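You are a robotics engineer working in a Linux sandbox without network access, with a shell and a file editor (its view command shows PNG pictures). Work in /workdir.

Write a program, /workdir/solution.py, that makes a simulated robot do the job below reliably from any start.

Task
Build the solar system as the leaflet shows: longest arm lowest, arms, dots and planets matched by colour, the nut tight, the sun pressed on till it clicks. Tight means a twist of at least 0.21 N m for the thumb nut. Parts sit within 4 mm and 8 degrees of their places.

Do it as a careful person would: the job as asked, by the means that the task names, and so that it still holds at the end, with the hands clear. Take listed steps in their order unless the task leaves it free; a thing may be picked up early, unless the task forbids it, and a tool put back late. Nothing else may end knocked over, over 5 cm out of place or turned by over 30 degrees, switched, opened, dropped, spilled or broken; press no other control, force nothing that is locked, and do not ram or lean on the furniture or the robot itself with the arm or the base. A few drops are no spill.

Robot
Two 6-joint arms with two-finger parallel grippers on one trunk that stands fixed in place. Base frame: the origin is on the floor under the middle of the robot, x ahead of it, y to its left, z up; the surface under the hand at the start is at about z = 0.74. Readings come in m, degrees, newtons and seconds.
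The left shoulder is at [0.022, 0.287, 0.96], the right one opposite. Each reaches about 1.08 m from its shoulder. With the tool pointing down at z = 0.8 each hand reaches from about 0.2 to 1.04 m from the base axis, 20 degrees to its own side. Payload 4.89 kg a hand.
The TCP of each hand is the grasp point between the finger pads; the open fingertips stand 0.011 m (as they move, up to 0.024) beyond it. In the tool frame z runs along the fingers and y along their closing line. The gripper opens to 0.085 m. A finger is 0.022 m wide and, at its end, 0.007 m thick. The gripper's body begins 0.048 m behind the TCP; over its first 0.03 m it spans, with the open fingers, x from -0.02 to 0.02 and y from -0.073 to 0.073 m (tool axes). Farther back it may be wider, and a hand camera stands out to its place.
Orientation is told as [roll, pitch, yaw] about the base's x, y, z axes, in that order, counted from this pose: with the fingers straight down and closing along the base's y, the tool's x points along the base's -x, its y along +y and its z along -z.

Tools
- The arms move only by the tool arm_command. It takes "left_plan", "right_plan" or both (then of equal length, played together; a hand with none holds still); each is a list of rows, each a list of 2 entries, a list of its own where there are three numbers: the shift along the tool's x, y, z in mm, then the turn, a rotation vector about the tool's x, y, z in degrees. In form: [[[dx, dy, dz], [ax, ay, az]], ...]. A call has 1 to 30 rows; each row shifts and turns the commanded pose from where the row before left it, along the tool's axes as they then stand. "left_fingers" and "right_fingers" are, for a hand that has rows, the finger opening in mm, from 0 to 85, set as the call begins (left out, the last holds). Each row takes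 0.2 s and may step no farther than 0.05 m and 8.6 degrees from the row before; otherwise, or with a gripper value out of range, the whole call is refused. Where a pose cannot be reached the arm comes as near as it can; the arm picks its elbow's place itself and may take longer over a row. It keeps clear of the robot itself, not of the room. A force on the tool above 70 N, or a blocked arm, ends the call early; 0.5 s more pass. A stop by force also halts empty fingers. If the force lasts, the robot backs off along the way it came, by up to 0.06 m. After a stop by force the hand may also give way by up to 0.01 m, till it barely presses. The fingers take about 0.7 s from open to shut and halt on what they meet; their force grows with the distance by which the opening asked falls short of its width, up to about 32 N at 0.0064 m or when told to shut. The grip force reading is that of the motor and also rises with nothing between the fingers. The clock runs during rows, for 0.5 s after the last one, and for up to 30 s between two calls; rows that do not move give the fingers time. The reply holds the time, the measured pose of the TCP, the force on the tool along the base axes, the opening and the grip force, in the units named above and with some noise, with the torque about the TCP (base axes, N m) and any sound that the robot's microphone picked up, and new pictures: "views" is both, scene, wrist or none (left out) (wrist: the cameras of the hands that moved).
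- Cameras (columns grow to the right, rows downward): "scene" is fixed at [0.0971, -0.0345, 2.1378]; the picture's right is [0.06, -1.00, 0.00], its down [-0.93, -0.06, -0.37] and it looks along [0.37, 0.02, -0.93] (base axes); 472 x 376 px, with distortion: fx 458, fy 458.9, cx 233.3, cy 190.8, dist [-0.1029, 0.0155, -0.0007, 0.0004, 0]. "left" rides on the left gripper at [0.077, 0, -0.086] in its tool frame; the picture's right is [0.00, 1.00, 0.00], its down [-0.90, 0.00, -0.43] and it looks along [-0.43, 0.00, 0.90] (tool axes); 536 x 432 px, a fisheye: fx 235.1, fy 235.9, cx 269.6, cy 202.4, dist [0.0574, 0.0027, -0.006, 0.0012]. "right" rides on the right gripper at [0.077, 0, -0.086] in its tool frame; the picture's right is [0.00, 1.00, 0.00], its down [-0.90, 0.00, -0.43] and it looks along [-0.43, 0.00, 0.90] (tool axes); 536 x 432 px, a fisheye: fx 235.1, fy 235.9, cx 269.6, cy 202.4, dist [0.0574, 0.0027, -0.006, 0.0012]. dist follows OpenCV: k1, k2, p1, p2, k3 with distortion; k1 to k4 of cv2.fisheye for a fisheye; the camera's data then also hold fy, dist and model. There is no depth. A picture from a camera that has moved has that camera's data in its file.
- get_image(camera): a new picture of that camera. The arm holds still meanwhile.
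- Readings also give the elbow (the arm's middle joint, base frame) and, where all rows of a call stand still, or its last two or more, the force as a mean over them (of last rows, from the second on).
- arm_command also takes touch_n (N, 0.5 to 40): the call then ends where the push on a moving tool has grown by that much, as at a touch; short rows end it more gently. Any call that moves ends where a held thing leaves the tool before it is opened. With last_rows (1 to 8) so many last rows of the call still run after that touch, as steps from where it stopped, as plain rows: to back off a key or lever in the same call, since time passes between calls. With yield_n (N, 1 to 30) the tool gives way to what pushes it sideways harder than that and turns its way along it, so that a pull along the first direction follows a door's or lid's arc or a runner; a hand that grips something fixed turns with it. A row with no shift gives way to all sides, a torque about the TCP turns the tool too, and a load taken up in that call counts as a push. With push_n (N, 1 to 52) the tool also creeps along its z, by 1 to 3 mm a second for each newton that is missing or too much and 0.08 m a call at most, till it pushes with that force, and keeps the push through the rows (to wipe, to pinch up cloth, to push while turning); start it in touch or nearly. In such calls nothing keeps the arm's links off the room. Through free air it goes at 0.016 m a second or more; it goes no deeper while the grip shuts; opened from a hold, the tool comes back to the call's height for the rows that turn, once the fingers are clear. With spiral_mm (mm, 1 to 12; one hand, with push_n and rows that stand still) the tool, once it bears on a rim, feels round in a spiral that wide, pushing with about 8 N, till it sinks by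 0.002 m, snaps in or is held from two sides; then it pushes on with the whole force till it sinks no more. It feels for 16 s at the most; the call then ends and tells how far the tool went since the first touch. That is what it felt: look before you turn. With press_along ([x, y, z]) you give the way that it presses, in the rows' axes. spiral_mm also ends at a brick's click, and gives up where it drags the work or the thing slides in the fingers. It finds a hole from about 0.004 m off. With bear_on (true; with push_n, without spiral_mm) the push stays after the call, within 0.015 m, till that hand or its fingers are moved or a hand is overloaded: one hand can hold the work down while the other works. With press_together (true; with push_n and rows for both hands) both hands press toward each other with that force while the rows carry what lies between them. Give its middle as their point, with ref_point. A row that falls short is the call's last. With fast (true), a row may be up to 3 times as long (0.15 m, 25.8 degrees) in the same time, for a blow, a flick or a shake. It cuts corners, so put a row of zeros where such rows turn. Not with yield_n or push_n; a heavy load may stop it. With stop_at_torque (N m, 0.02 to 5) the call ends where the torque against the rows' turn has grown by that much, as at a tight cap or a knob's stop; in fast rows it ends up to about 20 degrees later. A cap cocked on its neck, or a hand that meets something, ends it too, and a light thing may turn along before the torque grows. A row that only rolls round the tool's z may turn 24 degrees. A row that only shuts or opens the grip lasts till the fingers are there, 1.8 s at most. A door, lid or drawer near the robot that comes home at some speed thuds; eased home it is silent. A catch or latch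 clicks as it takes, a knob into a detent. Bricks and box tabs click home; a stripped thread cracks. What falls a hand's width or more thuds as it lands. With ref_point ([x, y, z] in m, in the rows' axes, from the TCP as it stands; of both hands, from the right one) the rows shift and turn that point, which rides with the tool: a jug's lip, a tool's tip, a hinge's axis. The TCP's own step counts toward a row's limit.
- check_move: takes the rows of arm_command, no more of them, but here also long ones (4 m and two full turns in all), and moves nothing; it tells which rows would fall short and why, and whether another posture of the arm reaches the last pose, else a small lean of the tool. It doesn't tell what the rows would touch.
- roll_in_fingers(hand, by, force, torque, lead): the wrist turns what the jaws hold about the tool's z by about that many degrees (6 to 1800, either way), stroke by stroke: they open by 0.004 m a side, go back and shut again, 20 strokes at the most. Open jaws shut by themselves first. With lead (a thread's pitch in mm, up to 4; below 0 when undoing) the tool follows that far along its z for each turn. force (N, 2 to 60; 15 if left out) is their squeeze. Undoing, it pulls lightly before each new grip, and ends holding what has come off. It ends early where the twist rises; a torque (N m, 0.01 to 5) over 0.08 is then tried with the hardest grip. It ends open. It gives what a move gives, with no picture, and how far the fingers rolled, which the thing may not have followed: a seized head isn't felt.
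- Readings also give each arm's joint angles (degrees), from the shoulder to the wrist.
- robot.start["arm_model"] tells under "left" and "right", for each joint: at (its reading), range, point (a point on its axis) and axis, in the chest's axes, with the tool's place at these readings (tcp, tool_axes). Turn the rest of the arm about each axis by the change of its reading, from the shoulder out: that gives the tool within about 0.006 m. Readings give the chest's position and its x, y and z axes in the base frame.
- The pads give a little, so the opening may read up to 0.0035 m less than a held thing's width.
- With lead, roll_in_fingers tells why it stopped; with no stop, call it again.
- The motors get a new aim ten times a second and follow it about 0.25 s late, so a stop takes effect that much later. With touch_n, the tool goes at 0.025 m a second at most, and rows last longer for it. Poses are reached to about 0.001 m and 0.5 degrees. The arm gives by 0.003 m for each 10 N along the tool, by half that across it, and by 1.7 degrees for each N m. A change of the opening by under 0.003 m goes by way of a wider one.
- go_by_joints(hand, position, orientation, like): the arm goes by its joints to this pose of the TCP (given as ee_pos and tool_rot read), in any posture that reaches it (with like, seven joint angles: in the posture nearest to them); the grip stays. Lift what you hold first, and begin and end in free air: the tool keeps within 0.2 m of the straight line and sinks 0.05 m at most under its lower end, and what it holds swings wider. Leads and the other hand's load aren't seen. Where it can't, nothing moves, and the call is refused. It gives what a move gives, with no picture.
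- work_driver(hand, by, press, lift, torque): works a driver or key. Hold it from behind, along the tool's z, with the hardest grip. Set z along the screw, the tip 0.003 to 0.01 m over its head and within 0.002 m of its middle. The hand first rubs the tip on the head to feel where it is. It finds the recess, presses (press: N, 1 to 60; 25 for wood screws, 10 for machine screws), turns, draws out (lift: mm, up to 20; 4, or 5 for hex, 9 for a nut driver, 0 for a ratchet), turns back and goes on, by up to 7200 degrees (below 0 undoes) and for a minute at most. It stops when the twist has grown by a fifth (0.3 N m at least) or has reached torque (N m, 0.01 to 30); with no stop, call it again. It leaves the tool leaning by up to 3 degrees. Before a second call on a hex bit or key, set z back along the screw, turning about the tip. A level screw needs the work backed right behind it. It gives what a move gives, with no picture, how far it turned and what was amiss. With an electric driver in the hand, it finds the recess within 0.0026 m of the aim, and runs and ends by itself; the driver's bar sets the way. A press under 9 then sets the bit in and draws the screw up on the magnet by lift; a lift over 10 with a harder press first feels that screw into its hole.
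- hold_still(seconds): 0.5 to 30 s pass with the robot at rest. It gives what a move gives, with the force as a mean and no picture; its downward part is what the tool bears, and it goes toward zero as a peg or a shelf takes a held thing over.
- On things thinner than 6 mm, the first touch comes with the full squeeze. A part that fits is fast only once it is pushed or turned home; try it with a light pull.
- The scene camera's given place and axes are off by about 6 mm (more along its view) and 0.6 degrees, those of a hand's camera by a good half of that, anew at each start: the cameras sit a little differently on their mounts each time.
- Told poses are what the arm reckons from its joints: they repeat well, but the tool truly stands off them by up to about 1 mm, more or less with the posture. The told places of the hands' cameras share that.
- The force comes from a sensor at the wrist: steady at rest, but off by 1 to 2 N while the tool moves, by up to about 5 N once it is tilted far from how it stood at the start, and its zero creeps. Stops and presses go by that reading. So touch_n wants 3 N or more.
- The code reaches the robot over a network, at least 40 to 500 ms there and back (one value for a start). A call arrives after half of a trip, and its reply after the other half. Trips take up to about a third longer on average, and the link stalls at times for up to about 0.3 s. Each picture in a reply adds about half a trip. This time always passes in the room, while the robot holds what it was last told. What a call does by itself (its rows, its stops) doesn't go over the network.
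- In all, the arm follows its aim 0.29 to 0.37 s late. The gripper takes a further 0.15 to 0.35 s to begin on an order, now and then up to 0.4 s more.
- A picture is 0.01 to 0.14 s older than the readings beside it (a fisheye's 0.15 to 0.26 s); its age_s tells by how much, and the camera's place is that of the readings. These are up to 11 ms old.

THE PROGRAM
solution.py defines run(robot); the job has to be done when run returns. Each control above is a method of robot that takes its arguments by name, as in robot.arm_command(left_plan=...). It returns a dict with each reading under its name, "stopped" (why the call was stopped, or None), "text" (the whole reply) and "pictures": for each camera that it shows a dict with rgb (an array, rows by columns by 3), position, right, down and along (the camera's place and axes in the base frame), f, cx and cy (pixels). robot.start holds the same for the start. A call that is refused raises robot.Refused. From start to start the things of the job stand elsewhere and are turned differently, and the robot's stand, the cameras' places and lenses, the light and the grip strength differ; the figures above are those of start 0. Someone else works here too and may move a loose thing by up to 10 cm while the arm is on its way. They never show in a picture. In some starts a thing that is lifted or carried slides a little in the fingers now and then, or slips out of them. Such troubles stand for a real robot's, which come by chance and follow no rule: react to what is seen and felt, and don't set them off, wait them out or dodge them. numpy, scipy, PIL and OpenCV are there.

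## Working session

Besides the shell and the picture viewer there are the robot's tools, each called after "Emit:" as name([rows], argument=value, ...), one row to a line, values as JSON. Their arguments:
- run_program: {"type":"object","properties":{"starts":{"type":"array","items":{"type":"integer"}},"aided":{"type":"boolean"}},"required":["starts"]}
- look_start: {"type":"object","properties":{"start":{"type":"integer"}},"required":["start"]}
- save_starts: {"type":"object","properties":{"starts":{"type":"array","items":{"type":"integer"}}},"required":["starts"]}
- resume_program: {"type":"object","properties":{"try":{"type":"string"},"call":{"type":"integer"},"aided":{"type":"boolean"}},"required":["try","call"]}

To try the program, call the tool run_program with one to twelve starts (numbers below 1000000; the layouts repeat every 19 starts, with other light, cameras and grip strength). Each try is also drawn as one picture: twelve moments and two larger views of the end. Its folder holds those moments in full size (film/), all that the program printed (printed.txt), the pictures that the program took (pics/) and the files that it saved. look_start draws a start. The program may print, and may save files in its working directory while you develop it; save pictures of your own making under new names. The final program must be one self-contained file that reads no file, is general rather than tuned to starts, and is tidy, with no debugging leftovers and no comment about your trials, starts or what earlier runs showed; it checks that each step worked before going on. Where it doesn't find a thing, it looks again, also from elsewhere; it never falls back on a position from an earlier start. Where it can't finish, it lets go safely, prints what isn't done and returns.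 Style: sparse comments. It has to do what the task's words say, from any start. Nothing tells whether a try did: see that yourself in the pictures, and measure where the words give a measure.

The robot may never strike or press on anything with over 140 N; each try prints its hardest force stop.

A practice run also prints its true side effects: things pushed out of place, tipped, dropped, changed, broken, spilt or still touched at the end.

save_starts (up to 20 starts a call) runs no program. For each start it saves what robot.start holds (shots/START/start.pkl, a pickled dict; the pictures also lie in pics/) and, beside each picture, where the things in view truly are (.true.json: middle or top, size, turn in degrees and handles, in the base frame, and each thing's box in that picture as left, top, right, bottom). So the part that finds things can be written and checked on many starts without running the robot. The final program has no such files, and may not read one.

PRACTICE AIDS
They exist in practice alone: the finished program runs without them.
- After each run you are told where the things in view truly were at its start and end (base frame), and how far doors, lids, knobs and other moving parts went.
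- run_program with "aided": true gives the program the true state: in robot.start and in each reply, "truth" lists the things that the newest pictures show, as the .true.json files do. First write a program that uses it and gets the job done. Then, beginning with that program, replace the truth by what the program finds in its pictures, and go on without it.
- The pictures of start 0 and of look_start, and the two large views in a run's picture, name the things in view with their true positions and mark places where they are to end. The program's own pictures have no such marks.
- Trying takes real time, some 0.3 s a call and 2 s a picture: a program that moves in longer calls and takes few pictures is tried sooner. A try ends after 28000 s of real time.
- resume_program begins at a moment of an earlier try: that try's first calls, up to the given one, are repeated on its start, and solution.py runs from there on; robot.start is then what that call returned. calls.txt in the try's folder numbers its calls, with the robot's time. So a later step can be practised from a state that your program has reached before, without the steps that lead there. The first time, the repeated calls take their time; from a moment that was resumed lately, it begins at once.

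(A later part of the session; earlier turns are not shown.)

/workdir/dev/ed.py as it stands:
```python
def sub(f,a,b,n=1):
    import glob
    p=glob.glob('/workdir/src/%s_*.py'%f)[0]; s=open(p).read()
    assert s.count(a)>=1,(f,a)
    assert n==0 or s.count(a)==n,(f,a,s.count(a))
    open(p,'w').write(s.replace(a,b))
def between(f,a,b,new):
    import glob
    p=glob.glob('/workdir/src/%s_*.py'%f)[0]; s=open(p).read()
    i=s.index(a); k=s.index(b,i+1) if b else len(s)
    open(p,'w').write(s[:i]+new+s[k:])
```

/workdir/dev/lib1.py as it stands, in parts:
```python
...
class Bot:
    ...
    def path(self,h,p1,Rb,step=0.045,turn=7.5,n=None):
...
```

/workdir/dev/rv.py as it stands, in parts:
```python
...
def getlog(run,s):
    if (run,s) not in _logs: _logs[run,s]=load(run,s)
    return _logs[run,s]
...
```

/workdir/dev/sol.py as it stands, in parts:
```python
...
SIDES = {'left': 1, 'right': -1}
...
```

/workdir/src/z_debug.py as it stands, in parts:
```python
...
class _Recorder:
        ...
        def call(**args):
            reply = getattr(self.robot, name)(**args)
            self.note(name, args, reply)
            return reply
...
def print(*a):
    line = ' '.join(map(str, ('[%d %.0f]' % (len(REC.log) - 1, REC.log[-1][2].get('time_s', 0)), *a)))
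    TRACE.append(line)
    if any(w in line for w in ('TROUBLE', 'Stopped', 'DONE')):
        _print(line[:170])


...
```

Emit:
run_program(starts=[2,3,4,7,13,14,16,18], aided=true)

```text
start 2: the program ran to its end; ended at 1558 s after 533 calls; force stops 0; side effects: none; picture: runs/011_start2/film.png
truly, at the start (base frame, m): solar system base middle [0.697, 0.028, 0.818], turned 113.0 degrees; purple planet arm middle [0.669, 0.316, 0.806], turned 95.0 degrees; model neptune middle [0.728, -0.126, 0.755], turned -56.0 degrees; teal planet arm middle [0.531, 0.246, 0.8], turned 69.0 degrees; model uranus middle [0.914, -0.147, 0.755], turned -31.0 degrees; yellow planet arm middle [0.833, 0.224, 0.794], turned -51.0 degrees; model saturn middle [0.824, -0.141, 0.758], turned -8.0 degrees; planet ring middle [0.651, -0.431, 0.757], turned -107.0 degrees; orange planet arm middle [0.615, 0.299, 0.788], turned 90.0 degrees; model jupiter middle [0.906, 0.031, 0.761], turned -137.0 degrees; red planet arm middle [0.73, 0.287, 0.782], turned 83.0 degrees; model mars middle [0.86, -0.2, 0.75], turned 151.0 degrees; blue planet arm middle [0.551, -0.165, 0.776], turned -91.0 degrees; model earth middle [0.602, -0.143, 0.752], turned 157.0 degrees; white planet arm middle [0.66, -0.144, 0.77], turned -89.0 degrees; model venus middle [0.826, -0.502, 0.752], turned -140.0 degrees
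truly, at the end (base frame, m): solar system base middle [0.698, 0.028, 0.818], turned 113.0 degrees; purple planet arm middle [0.667, 0.103, 0.828], turned 113.0 degrees; model neptune middle [0.632, 0.187, 0.9], turned -85.0 degrees; teal planet arm middle [0.67, -0.039, 0.834], turned -112.0 degrees; model uranus middle [0.639, -0.114, 0.9], turned 59.0 degrees; yellow planet arm middle [0.756, 0.052, 0.84], turned 23.0 degrees; model saturn middle [0.823, 0.08, 0.903], turned 54.0 degrees; planet ring middle [0.822, 0.079, 0.902], turned -167.0 degrees; orange planet arm middle [0.648, 0.048, 0.846], turned 157.0 degrees; model jupiter middle [0.588, 0.072, 0.906], turned -92.0 degrees; red planet arm middle [0.716, -0.014, 0.852], turned -67.0 degrees; model mars middle [0.737, -0.064, 0.894], turned 166.0 degrees; blue planet arm middle [0.712, 0.062, 0.858], turned 67.0 degrees; model earth middle [0.729, 0.104, 0.896], turned 81.0 degrees; white planet arm middle [0.67, 0.017, 0.863], turned -158.0 degrees; model venus middle [0.635, 0.003, 0.896], turned -111.0 degrees
[340 1065] TROUBLE mercury is not in sight
[532 1551] DONE; amiss: ['nut', 'saturn']

start 3: the program ran to its end; ended at 1472 s after 530 calls; force stops 0; side effects: none; picture: runs/011_start3/film.png
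truly, at the start (base frame, m): solar system base middle [0.61, 0.001, 0.818], turned -141.0 degrees; purple planet arm middle [0.694, 0.273, 0.806], turned 94.0 degrees; model neptune middle [0.894, -0.071, 0.755], turned 47.0 degrees; teal planet arm middle [0.562, 0.264, 0.8], turned 86.0 degrees; model uranus middle [0.815, -0.555, 0.755], turned 31.0 degrees; yellow planet arm middle [0.846, 0.047, 0.794], turned 49.0 degrees; model saturn middle [0.768, -0.154, 0.758], turned -4.0 degrees; planet ring middle [0.747, -0.505, 0.757], turned -108.0 degrees; orange planet arm middle [0.629, 0.227, 0.788], turned -97.0 degrees; model jupiter middle [0.632, -0.55, 0.761], turned -30.0 degrees; red planet arm middle [0.85, 0.206, 0.782], turned 63.0 degrees; model mars middle [0.798, -0.181, 0.75], turned 141.0 degrees; blue planet arm middle [0.553, -0.314, 0.776], turned 71.0 degrees; model earth middle [0.564, -0.535, 0.752], turned -70.0 degrees; white planet arm middle [0.615, -0.299, 0.77], turned -90.0 degrees; model venus middle [0.69, -0.402, 0.752], turned 54.0 degrees
truly, at the end (base frame, m): solar system base middle [0.61, 0.001, 0.818], turned -141.0 degrees; purple planet arm middle [0.547, -0.05, 0.828], turned -141.0 degrees; model neptune middle [0.476, -0.108, 0.9], turned 152.0 degrees; teal planet arm middle [0.682, -0.006, 0.834], turned -6.0 degrees; model uranus middle [0.763, -0.015, 0.9], turned -37.0 degrees; yellow planet arm middle [0.569, 0.049, 0.84], turned 130.0 degrees; model saturn middle [0.522, 0.104, 0.903], turned 42.0 degrees; planet ring middle [0.523, 0.104, 0.902], turned -78.0 degrees; orange planet arm middle [0.604, -0.053, 0.846], turned -96.0 degrees; model jupiter middle [0.597, -0.116, 0.906], turned 0.0 degrees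; red planet arm middle [0.645, 0.03, 0.852], turned 39.0 degrees; model mars middle [0.687, 0.064, 0.894], turned 17.0 degrees; blue planet arm middle [0.573, 0.004, 0.858], turned 174.0 degrees; model earth middle [0.526, 0.009, 0.896], turned -39.0 degrees; white planet arm middle [0.628, -0.022, 0.863], turned -51.0 degrees; model venus middle [0.652, -0.052, 0.896], turned 69.0 degrees
[529 1467] DONE; amiss: ['saturn', 'sun']

start 4: the program ran to its end; ended at 1252 s after 488 calls; force stops 0; side effects: none; picture: runs/011_start4/film.png
truly, at the start (base frame, m): solar system base middle [0.801, 0.13, 0.818], turned 156.0 degrees; purple planet arm middle [0.726, 0.406, 0.806], turned 83.0 degrees; model neptune middle [0.778, -0.151, 0.755], turned -94.0 degrees; teal planet arm middle [0.618, 0.157, 0.8], turned -68.0 degrees; model uranus middle [0.908, -0.054, 0.755], turned 27.0 degrees; yellow planet arm middle [0.886, 0.394, 0.794], turned 105.0 degrees; model saturn middle [0.865, -0.125, 0.758], turned 7.0 degrees; planet ring middle [0.724, -0.337, 0.757], turned -107.0 degrees; orange planet arm middle [0.633, 0.369, 0.788], turned 57.0 degrees; model jupiter middle [0.922, -0.196, 0.761], turned 38.0 degrees; red planet arm middle [0.791, 0.375, 0.782], turned 84.0 degrees; model mars middle [0.963, -0.098, 0.75], turned -125.0 degrees; blue planet arm middle [0.587, -0.181, 0.776], turned 141.0 degrees; model earth middle [0.929, -0.386, 0.752], turned 174.0 degrees; white planet arm middle [0.718, -0.152, 0.77], turned -83.0 degrees; model venus middle [0.727, -0.41, 0.752], turned -130.0 degrees
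truly, at the end (base frame, m): solar system base middle [0.802, 0.129, 0.818], turned 155.0 degrees; purple planet arm middle [0.728, 0.162, 0.828], turned 156.0 degrees; model neptune middle [0.778, -0.151, 0.755], turned -94.0 degrees; teal planet arm middle [0.827, 0.061, 0.834], turned -70.0 degrees; model uranus middle [0.908, -0.054, 0.755], turned 27.0 degrees; yellow planet arm middle [0.828, 0.187, 0.84], turned 66.0 degrees; model saturn middle [0.865, -0.125, 0.758], turned 7.0 degrees; planet ring middle [0.724, -0.337, 0.757], turned -107.0 degrees; orange planet arm middle [0.751, 0.11, 0.846], turned -160.0 degrees; model jupiter middle [0.922, -0.196, 0.761], turned 38.0 degrees; red planet arm middle [0.843, 0.11, 0.851], turned -25.0 degrees; model mars middle [0.963, -0.098, 0.75], turned -125.0 degrees; blue planet arm middle [0.789, 0.164, 0.857], turned 110.0 degrees; model earth middle [0.929, -0.386, 0.752], turned 174.0 degrees; white planet arm middle [0.79, 0.103, 0.863], turned -115.0 degrees; model venus middle [0.727, -0.41, 0.752], turned -130.0 degrees
[163 430] TROUBLE red arm slipped out of the fingers
[244 631] TROUBLE white arm slipped out of the fingers
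[331 864] TROUBLE the nut does not get tight
[358 918] TROUBLE nut is not in sight
[384 984] TROUBLE nut is not in sight
[410 1051] TROUBLE nut is not in sight
[436 1118] TROUBLE nut is not in sight
[462 1187] TROUBLE nut is not in sight
[488 1252] Stopped: too many tries with nut. Not done: nut, mars, earth, venus, mercury, neptune, uranus, saturn, jupiter, ring, sun.

start 7: the program ran to its end; ended at 1397 s after 533 calls; force stops 0; side effects: none; picture: runs/011_start7/film.png
truly, at the start (base frame, m): solar system base middle [0.64, 0.056, 0.818], turned 12.0 degrees; purple planet arm middle [0.682, 0.295, 0.806], turned 84.0 degrees; model neptune middle [0.674, -0.322, 0.755], turned 2.0 degrees; teal planet arm middle [0.505, 0.265, 0.8], turned 90.0 degrees; model uranus middle [0.871, 0.031, 0.755], turned 56.0 degrees; yellow planet arm middle [0.8, 0.092, 0.794], turned 104.0 degrees; model saturn middle [0.729, -0.476, 0.758], turned -156.0 degrees; planet ring middle [0.669, -0.38, 0.752], turned -102.0 degrees; orange planet arm middle [0.591, 0.263, 0.788], turned 82.0 degrees; model jupiter middle [0.857, -0.505, 0.761], turned 163.0 degrees; red planet arm middle [0.85, 0.263, 0.782], turned -68.0 degrees; model mars middle [0.703, -0.306, 0.75], turned -43.0 degrees; blue planet arm middle [0.544, -0.256, 0.776], turned -97.0 degrees; model earth middle [0.881, -0.126, 0.752], turned -106.0 degrees; white planet arm middle [0.691, -0.203, 0.77], turned -102.0 degrees; model venus middle [0.524, -0.46, 0.752], turned -138.0 degrees
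truly, at the end (base frame, m): solar system base middle [0.64, 0.056, 0.818], turned 11.0 degrees; purple planet arm middle [0.72, 0.073, 0.828], turned 12.0 degrees; model neptune middle [0.809, 0.091, 0.9], turned 144.0 degrees; teal planet arm middle [0.58, 0.096, 0.834], turned 147.0 degrees; model uranus middle [0.512, 0.141, 0.9], turned 102.0 degrees; yellow planet arm middle [0.654, -0.006, 0.84], turned -78.0 degrees; model saturn middle [0.669, -0.076, 0.903], turned -96.0 degrees; planet ring middle [0.669, -0.076, 0.902], turned 95.0 degrees; orange planet arm middle [0.67, 0.101, 0.846], turned 57.0 degrees; model jupiter middle [0.705, 0.155, 0.906], turned -168.0 degrees; red planet arm middle [0.596, 0.047, 0.852], turned -168.0 degrees; model mars middle [0.542, 0.035, 0.894], turned -58.0 degrees; blue planet arm middle [0.671, 0.036, 0.858], turned -33.0 degrees; model earth middle [0.71, 0.011, 0.896], turned -77.0 degrees; white planet arm middle [0.635, 0.085, 0.863], turned 101.0 degrees; model venus middle [0.627, 0.122, 0.896], turned -30.0 degrees
[315 899] TROUBLE the fingers shut to 0 mm on venus
[532 1391] DONE; amiss: ['saturn']

start 13: the program ran to its end; ended at 2075 s after 689 calls; force stops 0; side effects: none; picture: runs/011_start13/film.png
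truly, at the start (base frame, m): solar system base middle [0.715, 0.15, 0.818], turned -90.0 degrees; purple planet arm middle [0.72, 0.482, 0.806], turned 82.0 degrees; model neptune middle [0.883, -0.142, 0.765], turned 42.0 degrees; teal planet arm middle [0.545, 0.303, 0.8], turned 102.0 degrees; model uranus middle [0.583, 0.105, 0.755], turned 101.0 degrees; yellow planet arm middle [0.85, 0.413, 0.794], turned -123.0 degrees; model saturn middle [0.929, -0.257, 0.759], turned 161.0 degrees; planet ring middle [0.667, -0.276, 0.757], turned -63.0 degrees; orange planet arm middle [0.626, 0.404, 0.788], turned 94.0 degrees; model jupiter middle [0.662, 0.028, 0.761], turned -85.0 degrees; red planet arm middle [0.714, 0.307, 0.782], turned 51.0 degrees; model mars middle [0.688, -0.271, 0.769], turned -157.0 degrees; blue planet arm middle [0.542, -0.113, 0.776], turned -110.0 degrees; model earth middle [0.822, -0.01, 0.752], turned -8.0 degrees; white planet arm middle [0.7, -0.063, 0.77], turned -87.0 degrees; model venus middle [0.598, -0.297, 0.752], turned 2.0 degrees
truly, at the end (base frame, m): solar system base middle [0.715, 0.15, 0.818], turned -90.0 degrees; purple planet arm middle [0.715, 0.068, 0.828], turned -90.0 degrees; model neptune middle [0.715, -0.022, 0.9], turned 179.0 degrees; teal planet arm middle [0.766, 0.201, 0.834], turned 45.0 degrees; model uranus middle [0.824, 0.259, 0.9], turned -5.0 degrees; yellow planet arm middle [0.652, 0.149, 0.84], turned -179.0 degrees; model saturn middle [0.579, 0.148, 0.903], turned -85.0 degrees; planet ring middle [0.667, -0.276, 0.757], turned -63.0 degrees; orange planet arm middle [0.754, 0.112, 0.846], turned -45.0 degrees; model jupiter middle [0.662, 0.028, 0.761], turned -85.0 degrees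; red planet arm middle [0.715, 0.195, 0.852], turned 90.0 degrees; model mars middle [0.714, 0.25, 0.894], turned -158.0 degrees; blue planet arm middle [0.689, 0.124, 0.858], turned -135.0 degrees; model earth middle [0.656, 0.091, 0.896], turned -173.0 degrees; white planet arm middle [0.744, 0.149, 0.864], turned 0.0 degrees; model venus middle [0.783, 0.149, 0.896], turned 167.0 degrees
[492 1572] TROUBLE the fingers met something above jupiter
[526 1660] TROUBLE the fingers met something above jupiter
[560 1750] TROUBLE the fingers met something above jupiter
[594 1838] TROUBLE the fingers met something above jupiter
[628 1926] TROUBLE the fingers met something above jupiter
[662 2013] TROUBLE the fingers met something above jupiter
[689 2074] Stopped: too many tries with jupiter. Not done: jupiter, ring, sun.

start 14: the program ran to its end; ended at 758 s after 302 calls; force stops 0; side effects: none; picture: runs/011_start14/film.png
truly, at the start (base frame, m): solar system base middle [0.649, 0.088, 0.818], turned -58.0 degrees; purple planet arm middle [0.718, 0.357, 0.806], turned 95.0 degrees; model neptune middle [0.974, -0.189, 0.755], turned -124.0 degrees; teal planet arm middle [0.597, 0.337, 0.8], turned 96.0 degrees; model uranus middle [0.679, -0.163, 0.755], turned -6.0 degrees; yellow planet arm middle [0.921, 0.23, 0.794], turned -43.0 degrees; model saturn middle [0.879, -0.198, 0.758], turned 147.0 degrees; planet ring middle [0.763, -0.414, 0.757], turned -92.0 degrees; orange planet arm middle [0.665, 0.299, 0.788], turned 90.0 degrees; model jupiter middle [0.934, -0.105, 0.761], turned -164.0 degrees; red planet arm middle [0.792, 0.287, 0.782], turned 97.0 degrees; model mars middle [1.06, -0.355, 0.75], turned -97.0 degrees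; blue planet arm middle [0.585, -0.213, 0.776], turned -103.0 degrees; model earth middle [0.706, -0.502, 0.752], turned 36.0 degrees; white planet arm middle [0.671, -0.28, 0.77], turned 120.0 degrees; model venus middle [0.77, -0.208, 0.752], turned 82.0 degrees
truly, at the end (base frame, m): solar system base middle [0.649, 0.088, 0.818], turned -58.0 degrees; purple planet arm middle [0.693, 0.019, 0.828], turned -58.0 degrees; model neptune middle [0.974, -0.189, 0.755], turned -124.0 degrees; teal planet arm middle [0.665, 0.158, 0.834], turned 78.0 degrees; model uranus middle [0.679, -0.163, 0.755], turned -6.0 degrees; yellow planet arm middle [0.596, 0.053, 0.84], turned -147.0 degrees; model saturn middle [0.879, -0.198, 0.758], turned 147.0 degrees; planet ring middle [0.763, -0.414, 0.757], turned -92.0 degrees; orange planet arm middle [0.703, 0.076, 0.846], turned -12.0 degrees; model jupiter middle [0.934, -0.105, 0.761], turned -164.0 degrees; red planet arm middle [0.625, 0.126, 0.851], turned 123.0 degrees; model mars middle [1.06, -0.355, 0.75], turned -97.0 degrees; blue planet arm middle [0.641, 0.051, 0.857], turned -102.0 degrees; model earth middle [0.706, -0.502, 0.752], turned 36.0 degrees; white planet arm middle [0.674, 0.103, 0.863], turned 32.0 degrees; model venus middle [0.77, -0.208, 0.752], turned 82.0 degrees
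[85 231] TROUBLE orange arm slipped out of the fingers
[284 721] TROUBLE the nut does not go onto the post
[302 758] Stopped: nut slipped out of the fingers. Not done: nut, mars, earth, venus, mercury, neptune, uranus, saturn, jupiter, ring, sun.

start 16: the program ran to its end; ended at 1653 s after 552 calls; force stops 0; side effects: none; picture: runs/011_start16/film.png
truly, at the start (base frame, m): solar system base middle [0.69, 0.214, 0.818], turned 115.0 degrees; purple planet arm middle [0.594, 0.49, 0.806], turned 86.0 degrees; model neptune middle [0.581, -0.332, 0.755], turned -101.0 degrees; teal planet arm middle [0.474, 0.224, 0.8], turned -19.0 degrees; model uranus middle [0.732, -0.286, 0.765], turned -46.0 degrees; yellow planet arm middle [0.774, 0.401, 0.794], turned -2.0 degrees; model saturn middle [0.522, -0.195, 0.758], turned -176.0 degrees; planet ring middle [0.543, -0.262, 0.757], turned -94.0 degrees; orange planet arm middle [0.504, 0.372, 0.788], turned -99.0 degrees; model jupiter middle [0.842, -0.113, 0.761], turned 40.0 degrees; red planet arm middle [0.652, 0.424, 0.782], turned 95.0 degrees; model mars middle [0.785, -0.165, 0.75], turned 43.0 degrees; blue planet arm middle [0.443, -0.152, 0.776], turned 115.0 degrees; model earth middle [0.529, 0.06, 0.752], turned 174.0 degrees; white planet arm middle [0.528, -0.107, 0.77], turned -81.0 degrees; model venus middle [0.613, -0.25, 0.752], turned 17.0 degrees
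truly, at the end (base frame, m): solar system base middle [0.69, 0.214, 0.818], turned 114.0 degrees; purple planet arm middle [0.657, 0.288, 0.828], turned 114.0 degrees; model neptune middle [0.62, 0.371, 0.9], turned -115.0 degrees; teal planet arm middle [0.664, 0.146, 0.834], turned -110.0 degrees; model uranus middle [0.636, 0.07, 0.9], turned -60.0 degrees; yellow planet arm middle [0.747, 0.24, 0.84], turned 25.0 degrees; model saturn middle [0.813, 0.271, 0.903], turned -176.0 degrees; planet ring middle [0.813, 0.27, 0.902], turned -49.0 degrees; orange planet arm middle [0.639, 0.233, 0.846], turned 160.0 degrees; model jupiter middle [0.579, 0.254, 0.906], turned -115.0 degrees; red planet arm middle [0.709, 0.173, 0.852], turned -65.0 degrees; model mars middle [0.732, 0.123, 0.894], turned 43.0 degrees; blue planet arm middle [0.703, 0.249, 0.858], turned 69.0 degrees; model earth middle [0.719, 0.292, 0.896], turned -142.0 degrees; white planet arm middle [0.663, 0.202, 0.863], turned -156.0 degrees; model venus middle [0.628, 0.186, 0.896], turned -98.0 degrees
[551 1647] DONE; amiss: ['saturn']

start 18: the program ran to its end; ended at 946 s after 388 calls; force stops 0; side effects: none; picture: runs/011_start18/film.png
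truly, at the start (base frame, m): solar system base middle [0.546, -0.016, 0.818], turned 13.0 degrees; purple planet arm middle [0.565, 0.365, 0.806], turned 99.0 degrees; model neptune middle [0.772, -0.255, 0.755], turned -121.0 degrees; teal planet arm middle [0.391, 0.299, 0.8], turned 81.0 degrees; model uranus middle [0.765, -0.359, 0.755], turned 22.0 degrees; yellow planet arm middle [0.713, 0.349, 0.794], turned -5.0 degrees; model saturn middle [0.685, -0.257, 0.768], turned 167.0 degrees; planet ring middle [0.517, -0.431, 0.757], turned -95.0 degrees; orange planet arm middle [0.476, 0.289, 0.788], turned 94.0 degrees; model jupiter middle [0.418, -0.298, 0.762], turned 101.0 degrees; red planet arm middle [0.625, 0.175, 0.782], turned 45.0 degrees; model mars middle [0.518, -0.167, 0.75], turned 58.0 degrees; blue planet arm middle [0.378, -0.242, 0.776], turned 102.0 degrees; model earth middle [0.606, -0.305, 0.762], turned -11.0 degrees; white planet arm middle [0.453, -0.224, 0.77], turned -78.0 degrees; model venus middle [0.586, -0.44, 0.752], turned 1.0 degrees
truly, at the end (base frame, m): solar system base middle [0.546, -0.016, 0.818], turned 13.0 degrees; purple planet arm middle [0.625, 0.001, 0.828], turned 13.0 degrees; model neptune middle [0.772, -0.255, 0.755], turned -121.0 degrees; teal planet arm middle [0.484, 0.021, 0.834], turned 149.0 degrees; model uranus middle [0.765, -0.359, 0.755], turned 22.0 degrees; yellow planet arm middle [0.561, -0.077, 0.84], turned -76.0 degrees; model saturn middle [0.685, -0.257, 0.768], turned 167.0 degrees; planet ring middle [0.517, -0.431, 0.757], turned -95.0 degrees; orange planet arm middle [0.574, 0.03, 0.846], turned 59.0 degrees; model jupiter middle [0.476, 0.195, 0.762], turned 113.0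 degrees; red planet arm middle [0.501, -0.027, 0.851], turned -166.0 degrees; model mars middle [0.518, -0.167, 0.75], turned 58.0 degrees; blue planet arm middle [0.58, -0.037, 0.856], turned -32.0 degrees; model earth middle [0.606, -0.305, 0.762], turned -11.0 degrees; white planet arm middle [0.41, -0.226, 0.751], turned -59.0 degrees; model venus middle [0.586, -0.44, 0.752], turned 1.0 degrees
[206 529] TROUBLE white arm slipped out of the fingers
[388 946] Stopped: too many tries with white arm. Not done: white arm, grey arm, nut, mars, earth, venus, mercury, neptune, uranus, saturn, jupiter, ring, sun.
```

View /workdir/runs/011_start3/film.png

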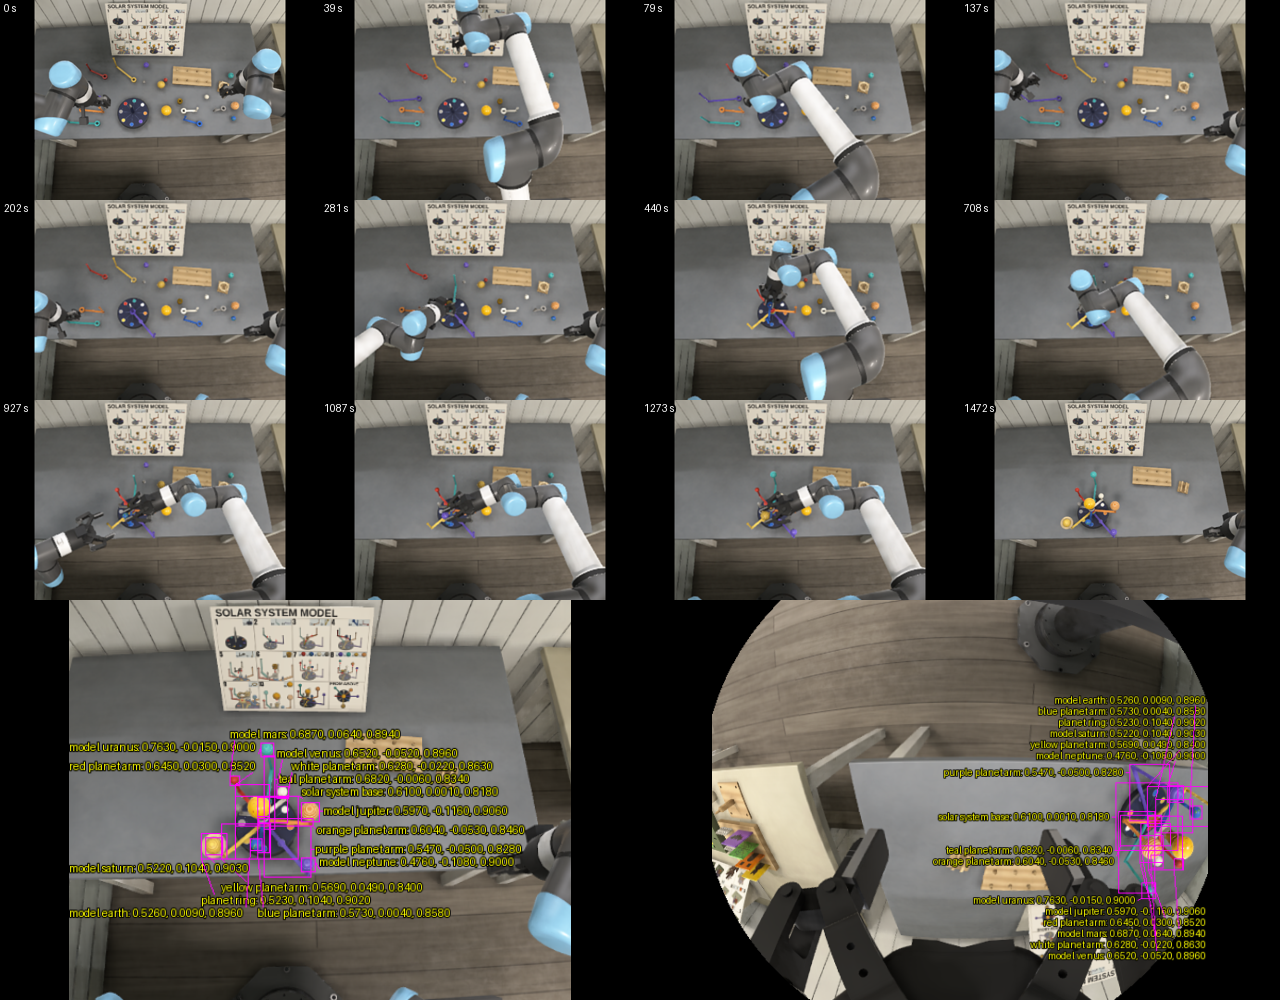

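```bash
cd /workdir
for s in 2 3 7 16; do grep -E "sun left|push|seated sun|roll|nut left|seated nut|seated ring" runs/011_start$s/trace.txt | cut -c1-170; done; grep -c SLID runs/011*/trace.txt; grep -h " down" runs/011*/trace.txt | awk '{for(i=1;i<=NF;i++) if($i=="left") printf "%s ",$(i+1)}'; echo; sed -n 3,18p runs/011_start3/trace.txt | cut -c1-190
```

```text
[253 668]  nut left 7.4 [-1.3  1.3  1.7]
[254 735]  roll 1020.0   [-0.54  0.37  3.95]
[255 801]  roll 900.0   [0.16 1.17 2.65]
[256 838]  roll 253.0 the twist at the wrist rose to the torque asked for  [-0.34  0.27  1.75]
[267 867]  seated nut 0.71 [-0.07  0.11 -0.29] [1.37 0.31 0.02]
[500 1461]  seated ring 0.75 [-0.51  0.51  1.19] [-0.41 -0.09  0.13]
[505 1479] pick sun left mount cost 1.2 tilt -0 share 0.99
[520 1521]  sun left 0.7 [0.6 0.5 0.1] 
[521 1523]  push [-0.45 -0.46 -3.55] [-0.68  1.39  8.02] snap 
[524 1529]  seated sun 0.99 [-0.45  0.   -2.46] [0. 0. 0.]
[532 1551]  seated nut 0.28 [-0.14 -0.23  1.98] [-0.18 -1.   -0.  ]
[532 1551]  seated ring 0.76 [-0.6  -0.31  0.01] [1.29 0.44 0.  ]
[532 1551]  seated sun 0.98 [ 0.11 -0.03 -2.78] [0. 0. 0.]
[233 576]  nut left 7.4 [ 0.4  2.8 -0.2]
[234 644]  roll 1020.0   [0.68 0.8  4.66]
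[235 708]  roll 900.0   [0.58 0.7  2.36]
[236 745]  roll 252.0 the twist at the wrist rose to the torque asked for  [0.78 0.9  2.36]
[246 769]  seated nut 0.72 [ 0.24  0.2  -0.6 ] [ 0.2  -0.63 -0.  ]
[497 1388]  seated ring 0.90 [ 0.44 -0.04  0.31] [ 0.09 -0.61  0.01]
[516 1436]  sun left -0.3 [-0.8  1.1 -0.3] 
[517 1439]  push [ 0.44  0.87 -3.49] [ 2.73 -3.46  7.23] snap 
[520 1444]  seated sun 0.97 [ 0.21  1.38 -2.11] [0. 0. 0.]
[529 1467]  seated nut 0.45 [ 0.38 -0.22  0.54] [ 0.63  0.41 -0.  ]
[529 1467]  seated ring 0.92 [ 2.    0.24 -0.05] [-0.12  0.69 -0.  ]
[529 1467]  seated sun 0.96 [-0.12  0.1  -3.63] [0. 0. 0.]
[249 586]  nut left 7.7 [-0.1  1.4  0.7]
[250 652]  roll 1020.0   [0.39 0.   5.14]
[251 714]  roll 900.0   [0.39 0.2  2.74]
[252 749]  roll 255.0 the twist at the wrist rose to the torque asked for  [0.49 0.2  1.94]
[263 775]  seated nut 0.75 [ 0.1  -0.16 -0.17] [0.37 0.35 0.  ]
[500 1313]  seated ring 0.79 [-0.4   0.53 -0.36] [-0.64 -0.75 -0.  ]
[519 1362]  sun left -0.4 [-0.6  1.1  0.9] 
[520 1364]  push [-0.2   0.16 -2.99] [-1.57 -0.31  7.63] snap 
[523 1368]  seated sun 0.89 [-0.5   0.14 -2.59] [0. 0. 0.]
[532 1391]  seated nut 0.43 [-0.4   0.68  2.25] [-0.76  1.   -0.01]
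[532 1391]  seated ring 0.90 [ 0.02  0.29 -0.9 ] [ 0.06 -0.51 -0.01]
[532 1391]  seated sun 0.90 [ 0.2  -0.36 -3.13] [0. 0. 0.]
[222 550] pick nut left mount cost 1.2 tilt 1 share 0.87
[233 574]  nut left 7.6 [-0.3 -0.1  0.5]
[234 641]  roll 1060.0   [-0.07  0.21  4.03]
[235 706]  roll 900.0   [-0.77  0.21  2.53]
[236 775]  roll 721.0   [-0.17  0.31  1.63]
[237 837]  roll 378.0 the twist at the wrist rose to the torque asked for  [-0.97 -0.09  1.33]
[247 861]  seated nut 0.73 [-0.08  0.21  0.07] [ 0.57 -0.2   0.  ]
[520 1572]  seated ring 0.94 [ 0.03 -0.62  0.49] [ 0.94 -0.74 -0.  ]
[524 1583] pick sun left mount cost 0.8 tilt -0 share 1.00
[539 1620]  sun left 0.6 [-0.2  0.  -0.3] 
[540 1622]  push [ 0.2  0.  -3.3] [-2.53  1.1   8.06] snap 
[543 1627]  seated sun 0.97 [-0.26 -0.26 -2.87] [0. 0. 0.]
[551 1647]  seated nut 0.45 [ 0.73 -0.16  0.41] [ 0.04  1.   -0.  ]
[551 1647]  seated ring 0.89 [ 0.    0.02 -1.21] [ 1.3  -0.76 -0.  ]
[551 1647]  seated sun 0.97 [-0.18  0.3  -3.18] [0. 0. 0.]
runs/011_start13/trace.txt:0
runs/011_start14/trace.txt:0
runs/011_start16/trace.txt:1
runs/011_start18/trace.txt:0
runs/011_start2/trace.txt:0
runs/011_start3/trace.txt:0
runs/011_start4/trace.txt:1
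runs/011_start7/trace.txt:0
0.1 0.3 -0.2 0.2 0.2 -0.0 -0.6 -0.1 -1.2 -1.0 5.4 2.2 0.9 -0.4 -0.1 0.6 -0.2 -0.3 0.0 0.3 -0.1 -0.4 -0.2 0.1 0.2 -0.0 0.1 -0.3 0.0 -0.2 0.2 0.4 -0.4 -0.3 0.7 1.4 -0.2 0.6 5.8 0.7 0.6 0.5 -0.1 -0.2 0.1 0.4 0.1 -0.3 1.0 -0.1 -0.2 -0.1 -0.0 -0.2 4.5 0.8 0.6 4.2 -0.3 -0.4 0.3 6.1 0.3 -0.2 0.1 -0.1 -0.6 -0.6 -0.4 -0.3 -0.3 0.6 0.2 0.2 -1.1 -1.0 3.3 -0.6 -0.6 0.9 0.1 -0.2 0.2 0.5 0.1 0.2 -0.0 -0.4 -0.2 0.2 -0.0 0.2 -0.1 0.2 -0.5 -0.2 0.1 -0.5 0.5 -0.1 0.5 -0.4 6.2 5.7 -0.2 
[60 146] pick purple arm left mount cost 2.6 tilt 45 share 0.87
[65 156]  hold purple arm 0.99/0.96 [-0.31  0.02 -0.24] [ 0.19 -0.   -0.19] 
[68 167]  hold purple arm 0.95/0.93 [0.03 0.12 0.03] [ 0.2 -0.  -0.2] 
[70 170]  hold purple arm 0.81/0.83 [-0.06  0.08 -0.04] [ 0.2 -0.  -0.2] 
[71 172] mount purple arm cost 1.4 tilt 45
[73 181]   slide 70.67218946296371 [605.5  -7.4] [-0.1, 44.9, -121.6] [3.3 1.3 2.5] 
[74 187]   slide 18.97218946296375 [605.5  -7.7] [-0.3, 44.9, -121.7] [2.5 4.  3. ] 
[75 190]   slide 1.772189462963758 [605.5  -7.7] [-0.3, 44.8, -121.7] [0.4 3.8 6.5] 
[75 190]  down 0 left -0.2 [0.4 3.8 6.5] [ 0.02 -0.26] [0.11 0.18 0.09]
[78 195]  seated purple arm 0.96 [-0.24  0.11  0.03] [ 0.11  0.03 -0.07]
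[82 209] pick teal arm left mount cost 2.0 tilt 35 share 0.90
[87 218]  hold teal arm 0.95/0.98 [-0.02  0.02 -0.01] [ 0. -0. -0.] 
[89 224]  hold teal arm 0.94/0.98 [-0.05  0.   -0.04] [-0.07  0.    0.1 ] 
[91 227]  hold teal arm 0.91/0.97 [0.01 0.   0.01] [-0.23  0.    0.34] 
[92 228] mount teal arm cost 1.5 tilt 35
[94 238]   slide 59.2029467069356 [616.2   0.8] [0.2, 34.6, 4.9] [-0.8 -0.1  0.7] 
```

```bash
cd /workdir && cat > dev/tr.sh <<'E'
#!/bin/bash
# run start from to
awk -F'[][ ]' -v a=$3 -v b=$4 '$2>=a && $2<=b' /workdir/runs/$(printf %03d $1)_start$2/trace.txt | cut -c1-${5:-170}
E
cat > dev/calls.py <<'E'
import sys; sys.path.insert(0,'/workdir/dev')
from rv import *
run,s,a,b=map(int,sys.argv[1:5]); log=getlog(run,s)
for i in range(a,min(b+1,len(log))):
    n,ar,r,_=log[i]; h=ar.get('hand') or ('left' if 'left_plan' in ar else 'right')
    tr=[(t['centre'],t['yaw'],t['tilt']) for t in r.get('truth') or [] if len(sys.argv)>5 and sys.argv[5] in t['name']]
    print(i,'%.0f'%r['time_s'],h[0],len(ar.get(h+'_plan',[])),{k:(round(v,1) if isinstance(v,float) else v) for k,v in ar.items() if 'plan' not in k} or '',r[h+'_ee_pos'],r[h+'_wrist_force'],'w',r[h+'_width'],r[h+'_gripper_force'],(r.get('stopped') or '')[:40],r.get('heard') or '',*tr)
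E
chmod +x dev/tr.sh; dev/tr.sh 11 4 310 335; python3 dev/calls.py 11 4 324 333;  python3 dev/calls.py 11 16 233 238; dev/tr.sh 11 14 265 302; python3 dev/calls.py 11 14 283 286; python3 dev/calls.py 11 14 300 302; python3 - <<'E'
import sys; sys.path.insert(0,'/workdir/dev')
from rv import *
for s in (2,3,4,7,13,14,16,18):
    print(s,[max(e[2].get(h+'_gripper_force',0) for e in getlog(11,s)) for h in SIDES],[(i,e[2]['heard']) for i,e in enumerate(getlog(11,s)) if e[2].get('heard')])
E
python3 dev/rv.py 11 3 2 220 4:323:nut 4:341:base 14:282:nut 14:277:nut 14:272:nut 16:231:nut
```

```text
[314 805] pick nut left mount cost 1.9 tilt 23 share 0.92
[319 816]  hold nut 0.83/0.99 [-0.27 -0.08 -0.21] [0. 0. 0.] 
[321 820]  hold nut 0.79/0.90 [-0.01 -0.05 -0.01] [0. 0. 0.] 
[323 823]  hold nut 0.79/0.86 [-0.02 -0.18 -0.02] [0. 0. 0.] 
[324 824] mount nut cost 0.9 tilt 25
[325 831]  nut left 8.4 [ 0.  -1.2 -0.4]
[326 852]  roll 208.0 the grip shut on nothing thud [-2.77  8.33 23.51]
[327 855]  roll 0.0 the jaws are shut, and hold nothing thud [-2.77  8.33 23.51]
[328 857]  roll 0.0 the jaws are shut, and hold nothing thud [-2.77  8.33 23.51]
[329 859]  roll 0.0 the jaws are shut, and hold nothing thud [-2.77  8.33 23.51]
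[330 862]  roll 0.0 the jaws are shut, and hold nothing thud [-2.77  8.33 23.51]
[331 864]  roll 0.0 the jaws are shut, and hold nothing thud [-2.77  8.33 23.51]
[331 864] TROUBLE the nut does not get tight
324 824 l 3  [0.7997, 0.1355, 0.9373] [0.1, -0.8, -1.4] w 0.0291 20.9  
325 831 l 30 {'touch_n': 4} [0.7996, 0.1358, 0.9022] [0.0, -1.2, -0.4] w 0.0291 20.1 stopped in row 28 (left hand): the force 
326 852 l 0 {'hand': 'left', 'by': 1800, 'torque': 0.3, 'lead': 1.2} [0.7968, 0.1441, 0.9173] [0.2, -0.9, -0.5] w 0.0 16.1 the grip shut on nothing 
327 855 l 0 {'hand': 'left', 'by': 1800, 'torque': 0.3, 'lead': 1.2} [0.7968, 0.1441, 0.9173] [-0.1, -1.0, -0.4] w 0.0 16.5 the jaws are shut, and hold nothing 
328 857 l 0 {'hand': 'left', 'by': 1800, 'torque': 0.3, 'lead': 1.2} [0.7968, 0.1441, 0.9173] [0.1, -1.3, -0.7] w 0.0 16.2 the jaws are shut, and hold nothing 
329 859 l 0 {'hand': 'left', 'by': 1800, 'torque': 0.3, 'lead': 1.2} [0.7968, 0.1441, 0.9173] [-0.3, -1.1, -0.4] w 0.0 16.4 the jaws are shut, and hold nothing 
330 862 l 0 {'hand': 'left', 'by': 1800, 'torque': 0.3, 'lead': 1.2} [0.7968, 0.1441, 0.9173] [-0.3, -0.9, -0.6] w 0.0 16.0 the jaws are shut, and hold nothing 
331 864 l 0 {'hand': 'left', 'by': 1800, 'torque': 0.3, 'lead': 1.2} [0.7968, 0.1441, 0.9173] [-0.2, -1.0, -1.1] w 0.0 16.1 the jaws are shut, and hold nothing 
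332 866 l 2 {'left_fingers': 8.0} [0.7968, 0.1441, 0.9173] [-0.3, -1.1, -0.8] w 0.0081 0.2  
333 868 l 5  [0.7967, 0.144, 0.98] [-0.2, -1.0, -1.3] w 0.0081 0.0  
233 574 l 30 {'touch_n': 4} [0.6905, 0.2141, 0.8996] [-0.3, -0.1, 0.5] w 0.0291 20.5 stopped in row 27 (left hand): the force 
234 641 l 0 {'hand': 'left', 'by': 1800, 'torque': 0.3, 'lead': 1.2} [0.6905, 0.214, 0.896] [-0.4, -0.1, -0.4] w 0.0445 0.0  
235 706 l 0 {'hand': 'left', 'by': 1800, 'torque': 0.3, 'lead': 1.2} [0.6898, 0.214, 0.8945] [-0.7, -0.2, 0.0] w 0.0445 0.1  
236 775 l 0 {'hand': 'left', 'by': 1800, 'torque': 0.3, 'lead': 1.2} [0.6904, 0.2141, 0.8936] [-0.6, -0.5, -0.8] w 0.0445 0.0  
237 837 l 0 {'hand': 'left', 'by': 1800, 'torque': 0.3, 'lead': 1.2} [0.6896, 0.2137, 0.8933] [-0.3, 0.3, -0.2] w 0.0459 0.0 the twist at the wrist rose to the torqu 
238 839 l 2 {'left_fingers': 41.1} [0.6896, 0.2137, 0.8933] [-0.6, -0.2, -0.3] w 0.0417 0.2  
[266 677]   slide 1.7918164279521198 [649.2  86.6] [-0.2, 0.1, -11.5] [-1.4 -0.1  5.2] 
[266 677]  down 0 left -0.2 [-1.4 -0.1  5.2] [-0.13  0.8 ] [-0.02 -0.1  -0.06]
[269 682]  seated grey arm 0.66 [-0.31  0.39  0.07] [ 0.16  0.28 -0.04]
[273 696] pick nut right mount cost 1.5 tilt -1 share 0.84
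[278 706]  hold nut 0.94/0.95 [-0.18  0.72 -0.14] [0. 0. 0.] 
[280 712]  hold nut 0.90/0.92 [-0.23  0.67 -0.18] [0. 0. 0.] 
[282 715]  hold nut 0.83/0.85 [-0.05  0.67 -0.04] [0. 0. 0.] 
[283 716] mount nut cost 0.8 tilt 0
[284 721]  nut left 21.7 [ 0.1  0.9 -0.9]
[284 721] TROUBLE the nut does not go onto the post
[302 758] Stopped: nut slipped out of the fingers. Not done: nut, mars, earth, venus, mercury, neptune, uranus, saturn, jupiter, ring, sun.
283 716 r 3  [0.6478, 0.0851, 0.9366] [-0.4, 1.1, -0.5] w 0.0292 34.1  
284 721 r 30 {'touch_n': 4} [0.6487, 0.0861, 0.9142] [0.1, 0.9, -0.9] w 0.0292 33.5 stopped in row 18 (right hand): the forc 
285 723 r 5  [0.6486, 0.0858, 0.9797] [-0.2, 0.5, -1.1] w 0.0289 33.4  
286 727 r 18  [0.4227, -0.5009, 1.0807] [-0.6, 0.7, -1.0] w 0.0289 33.4  
300 754 r 9  [0.5003, -0.4204, 1.0297] [-0.6, 0.1, -0.2] w 0.0289 34.0  
301 756 r 1 {'views': 'wrist'} [0.5003, -0.4205, 1.0297] [-0.5, -0.2, -0.5] w 0.0289 34.5  
302 758 r 7  [0.66, -0.4002, 1.0297] [-0.5, 0.0, 0.0] w 0.0 24.7 stopped in row 7 (right hand): the held  thud
2 [27.6, 27.5] [(521, 'snap')]
3 [28.7, 28.8] [(517, 'snap')]
4 [21.5, 21.3] [(244, 'thud')]
7 [30.5, 30.5] [(520, 'snap')]
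13 [33.5, 33.5] []
14 [34.4, 34.5] [(302, 'thud')]
16 [21.8, 21.4] [(540, 'snap')]
18 [28.4, 28.7] []
```

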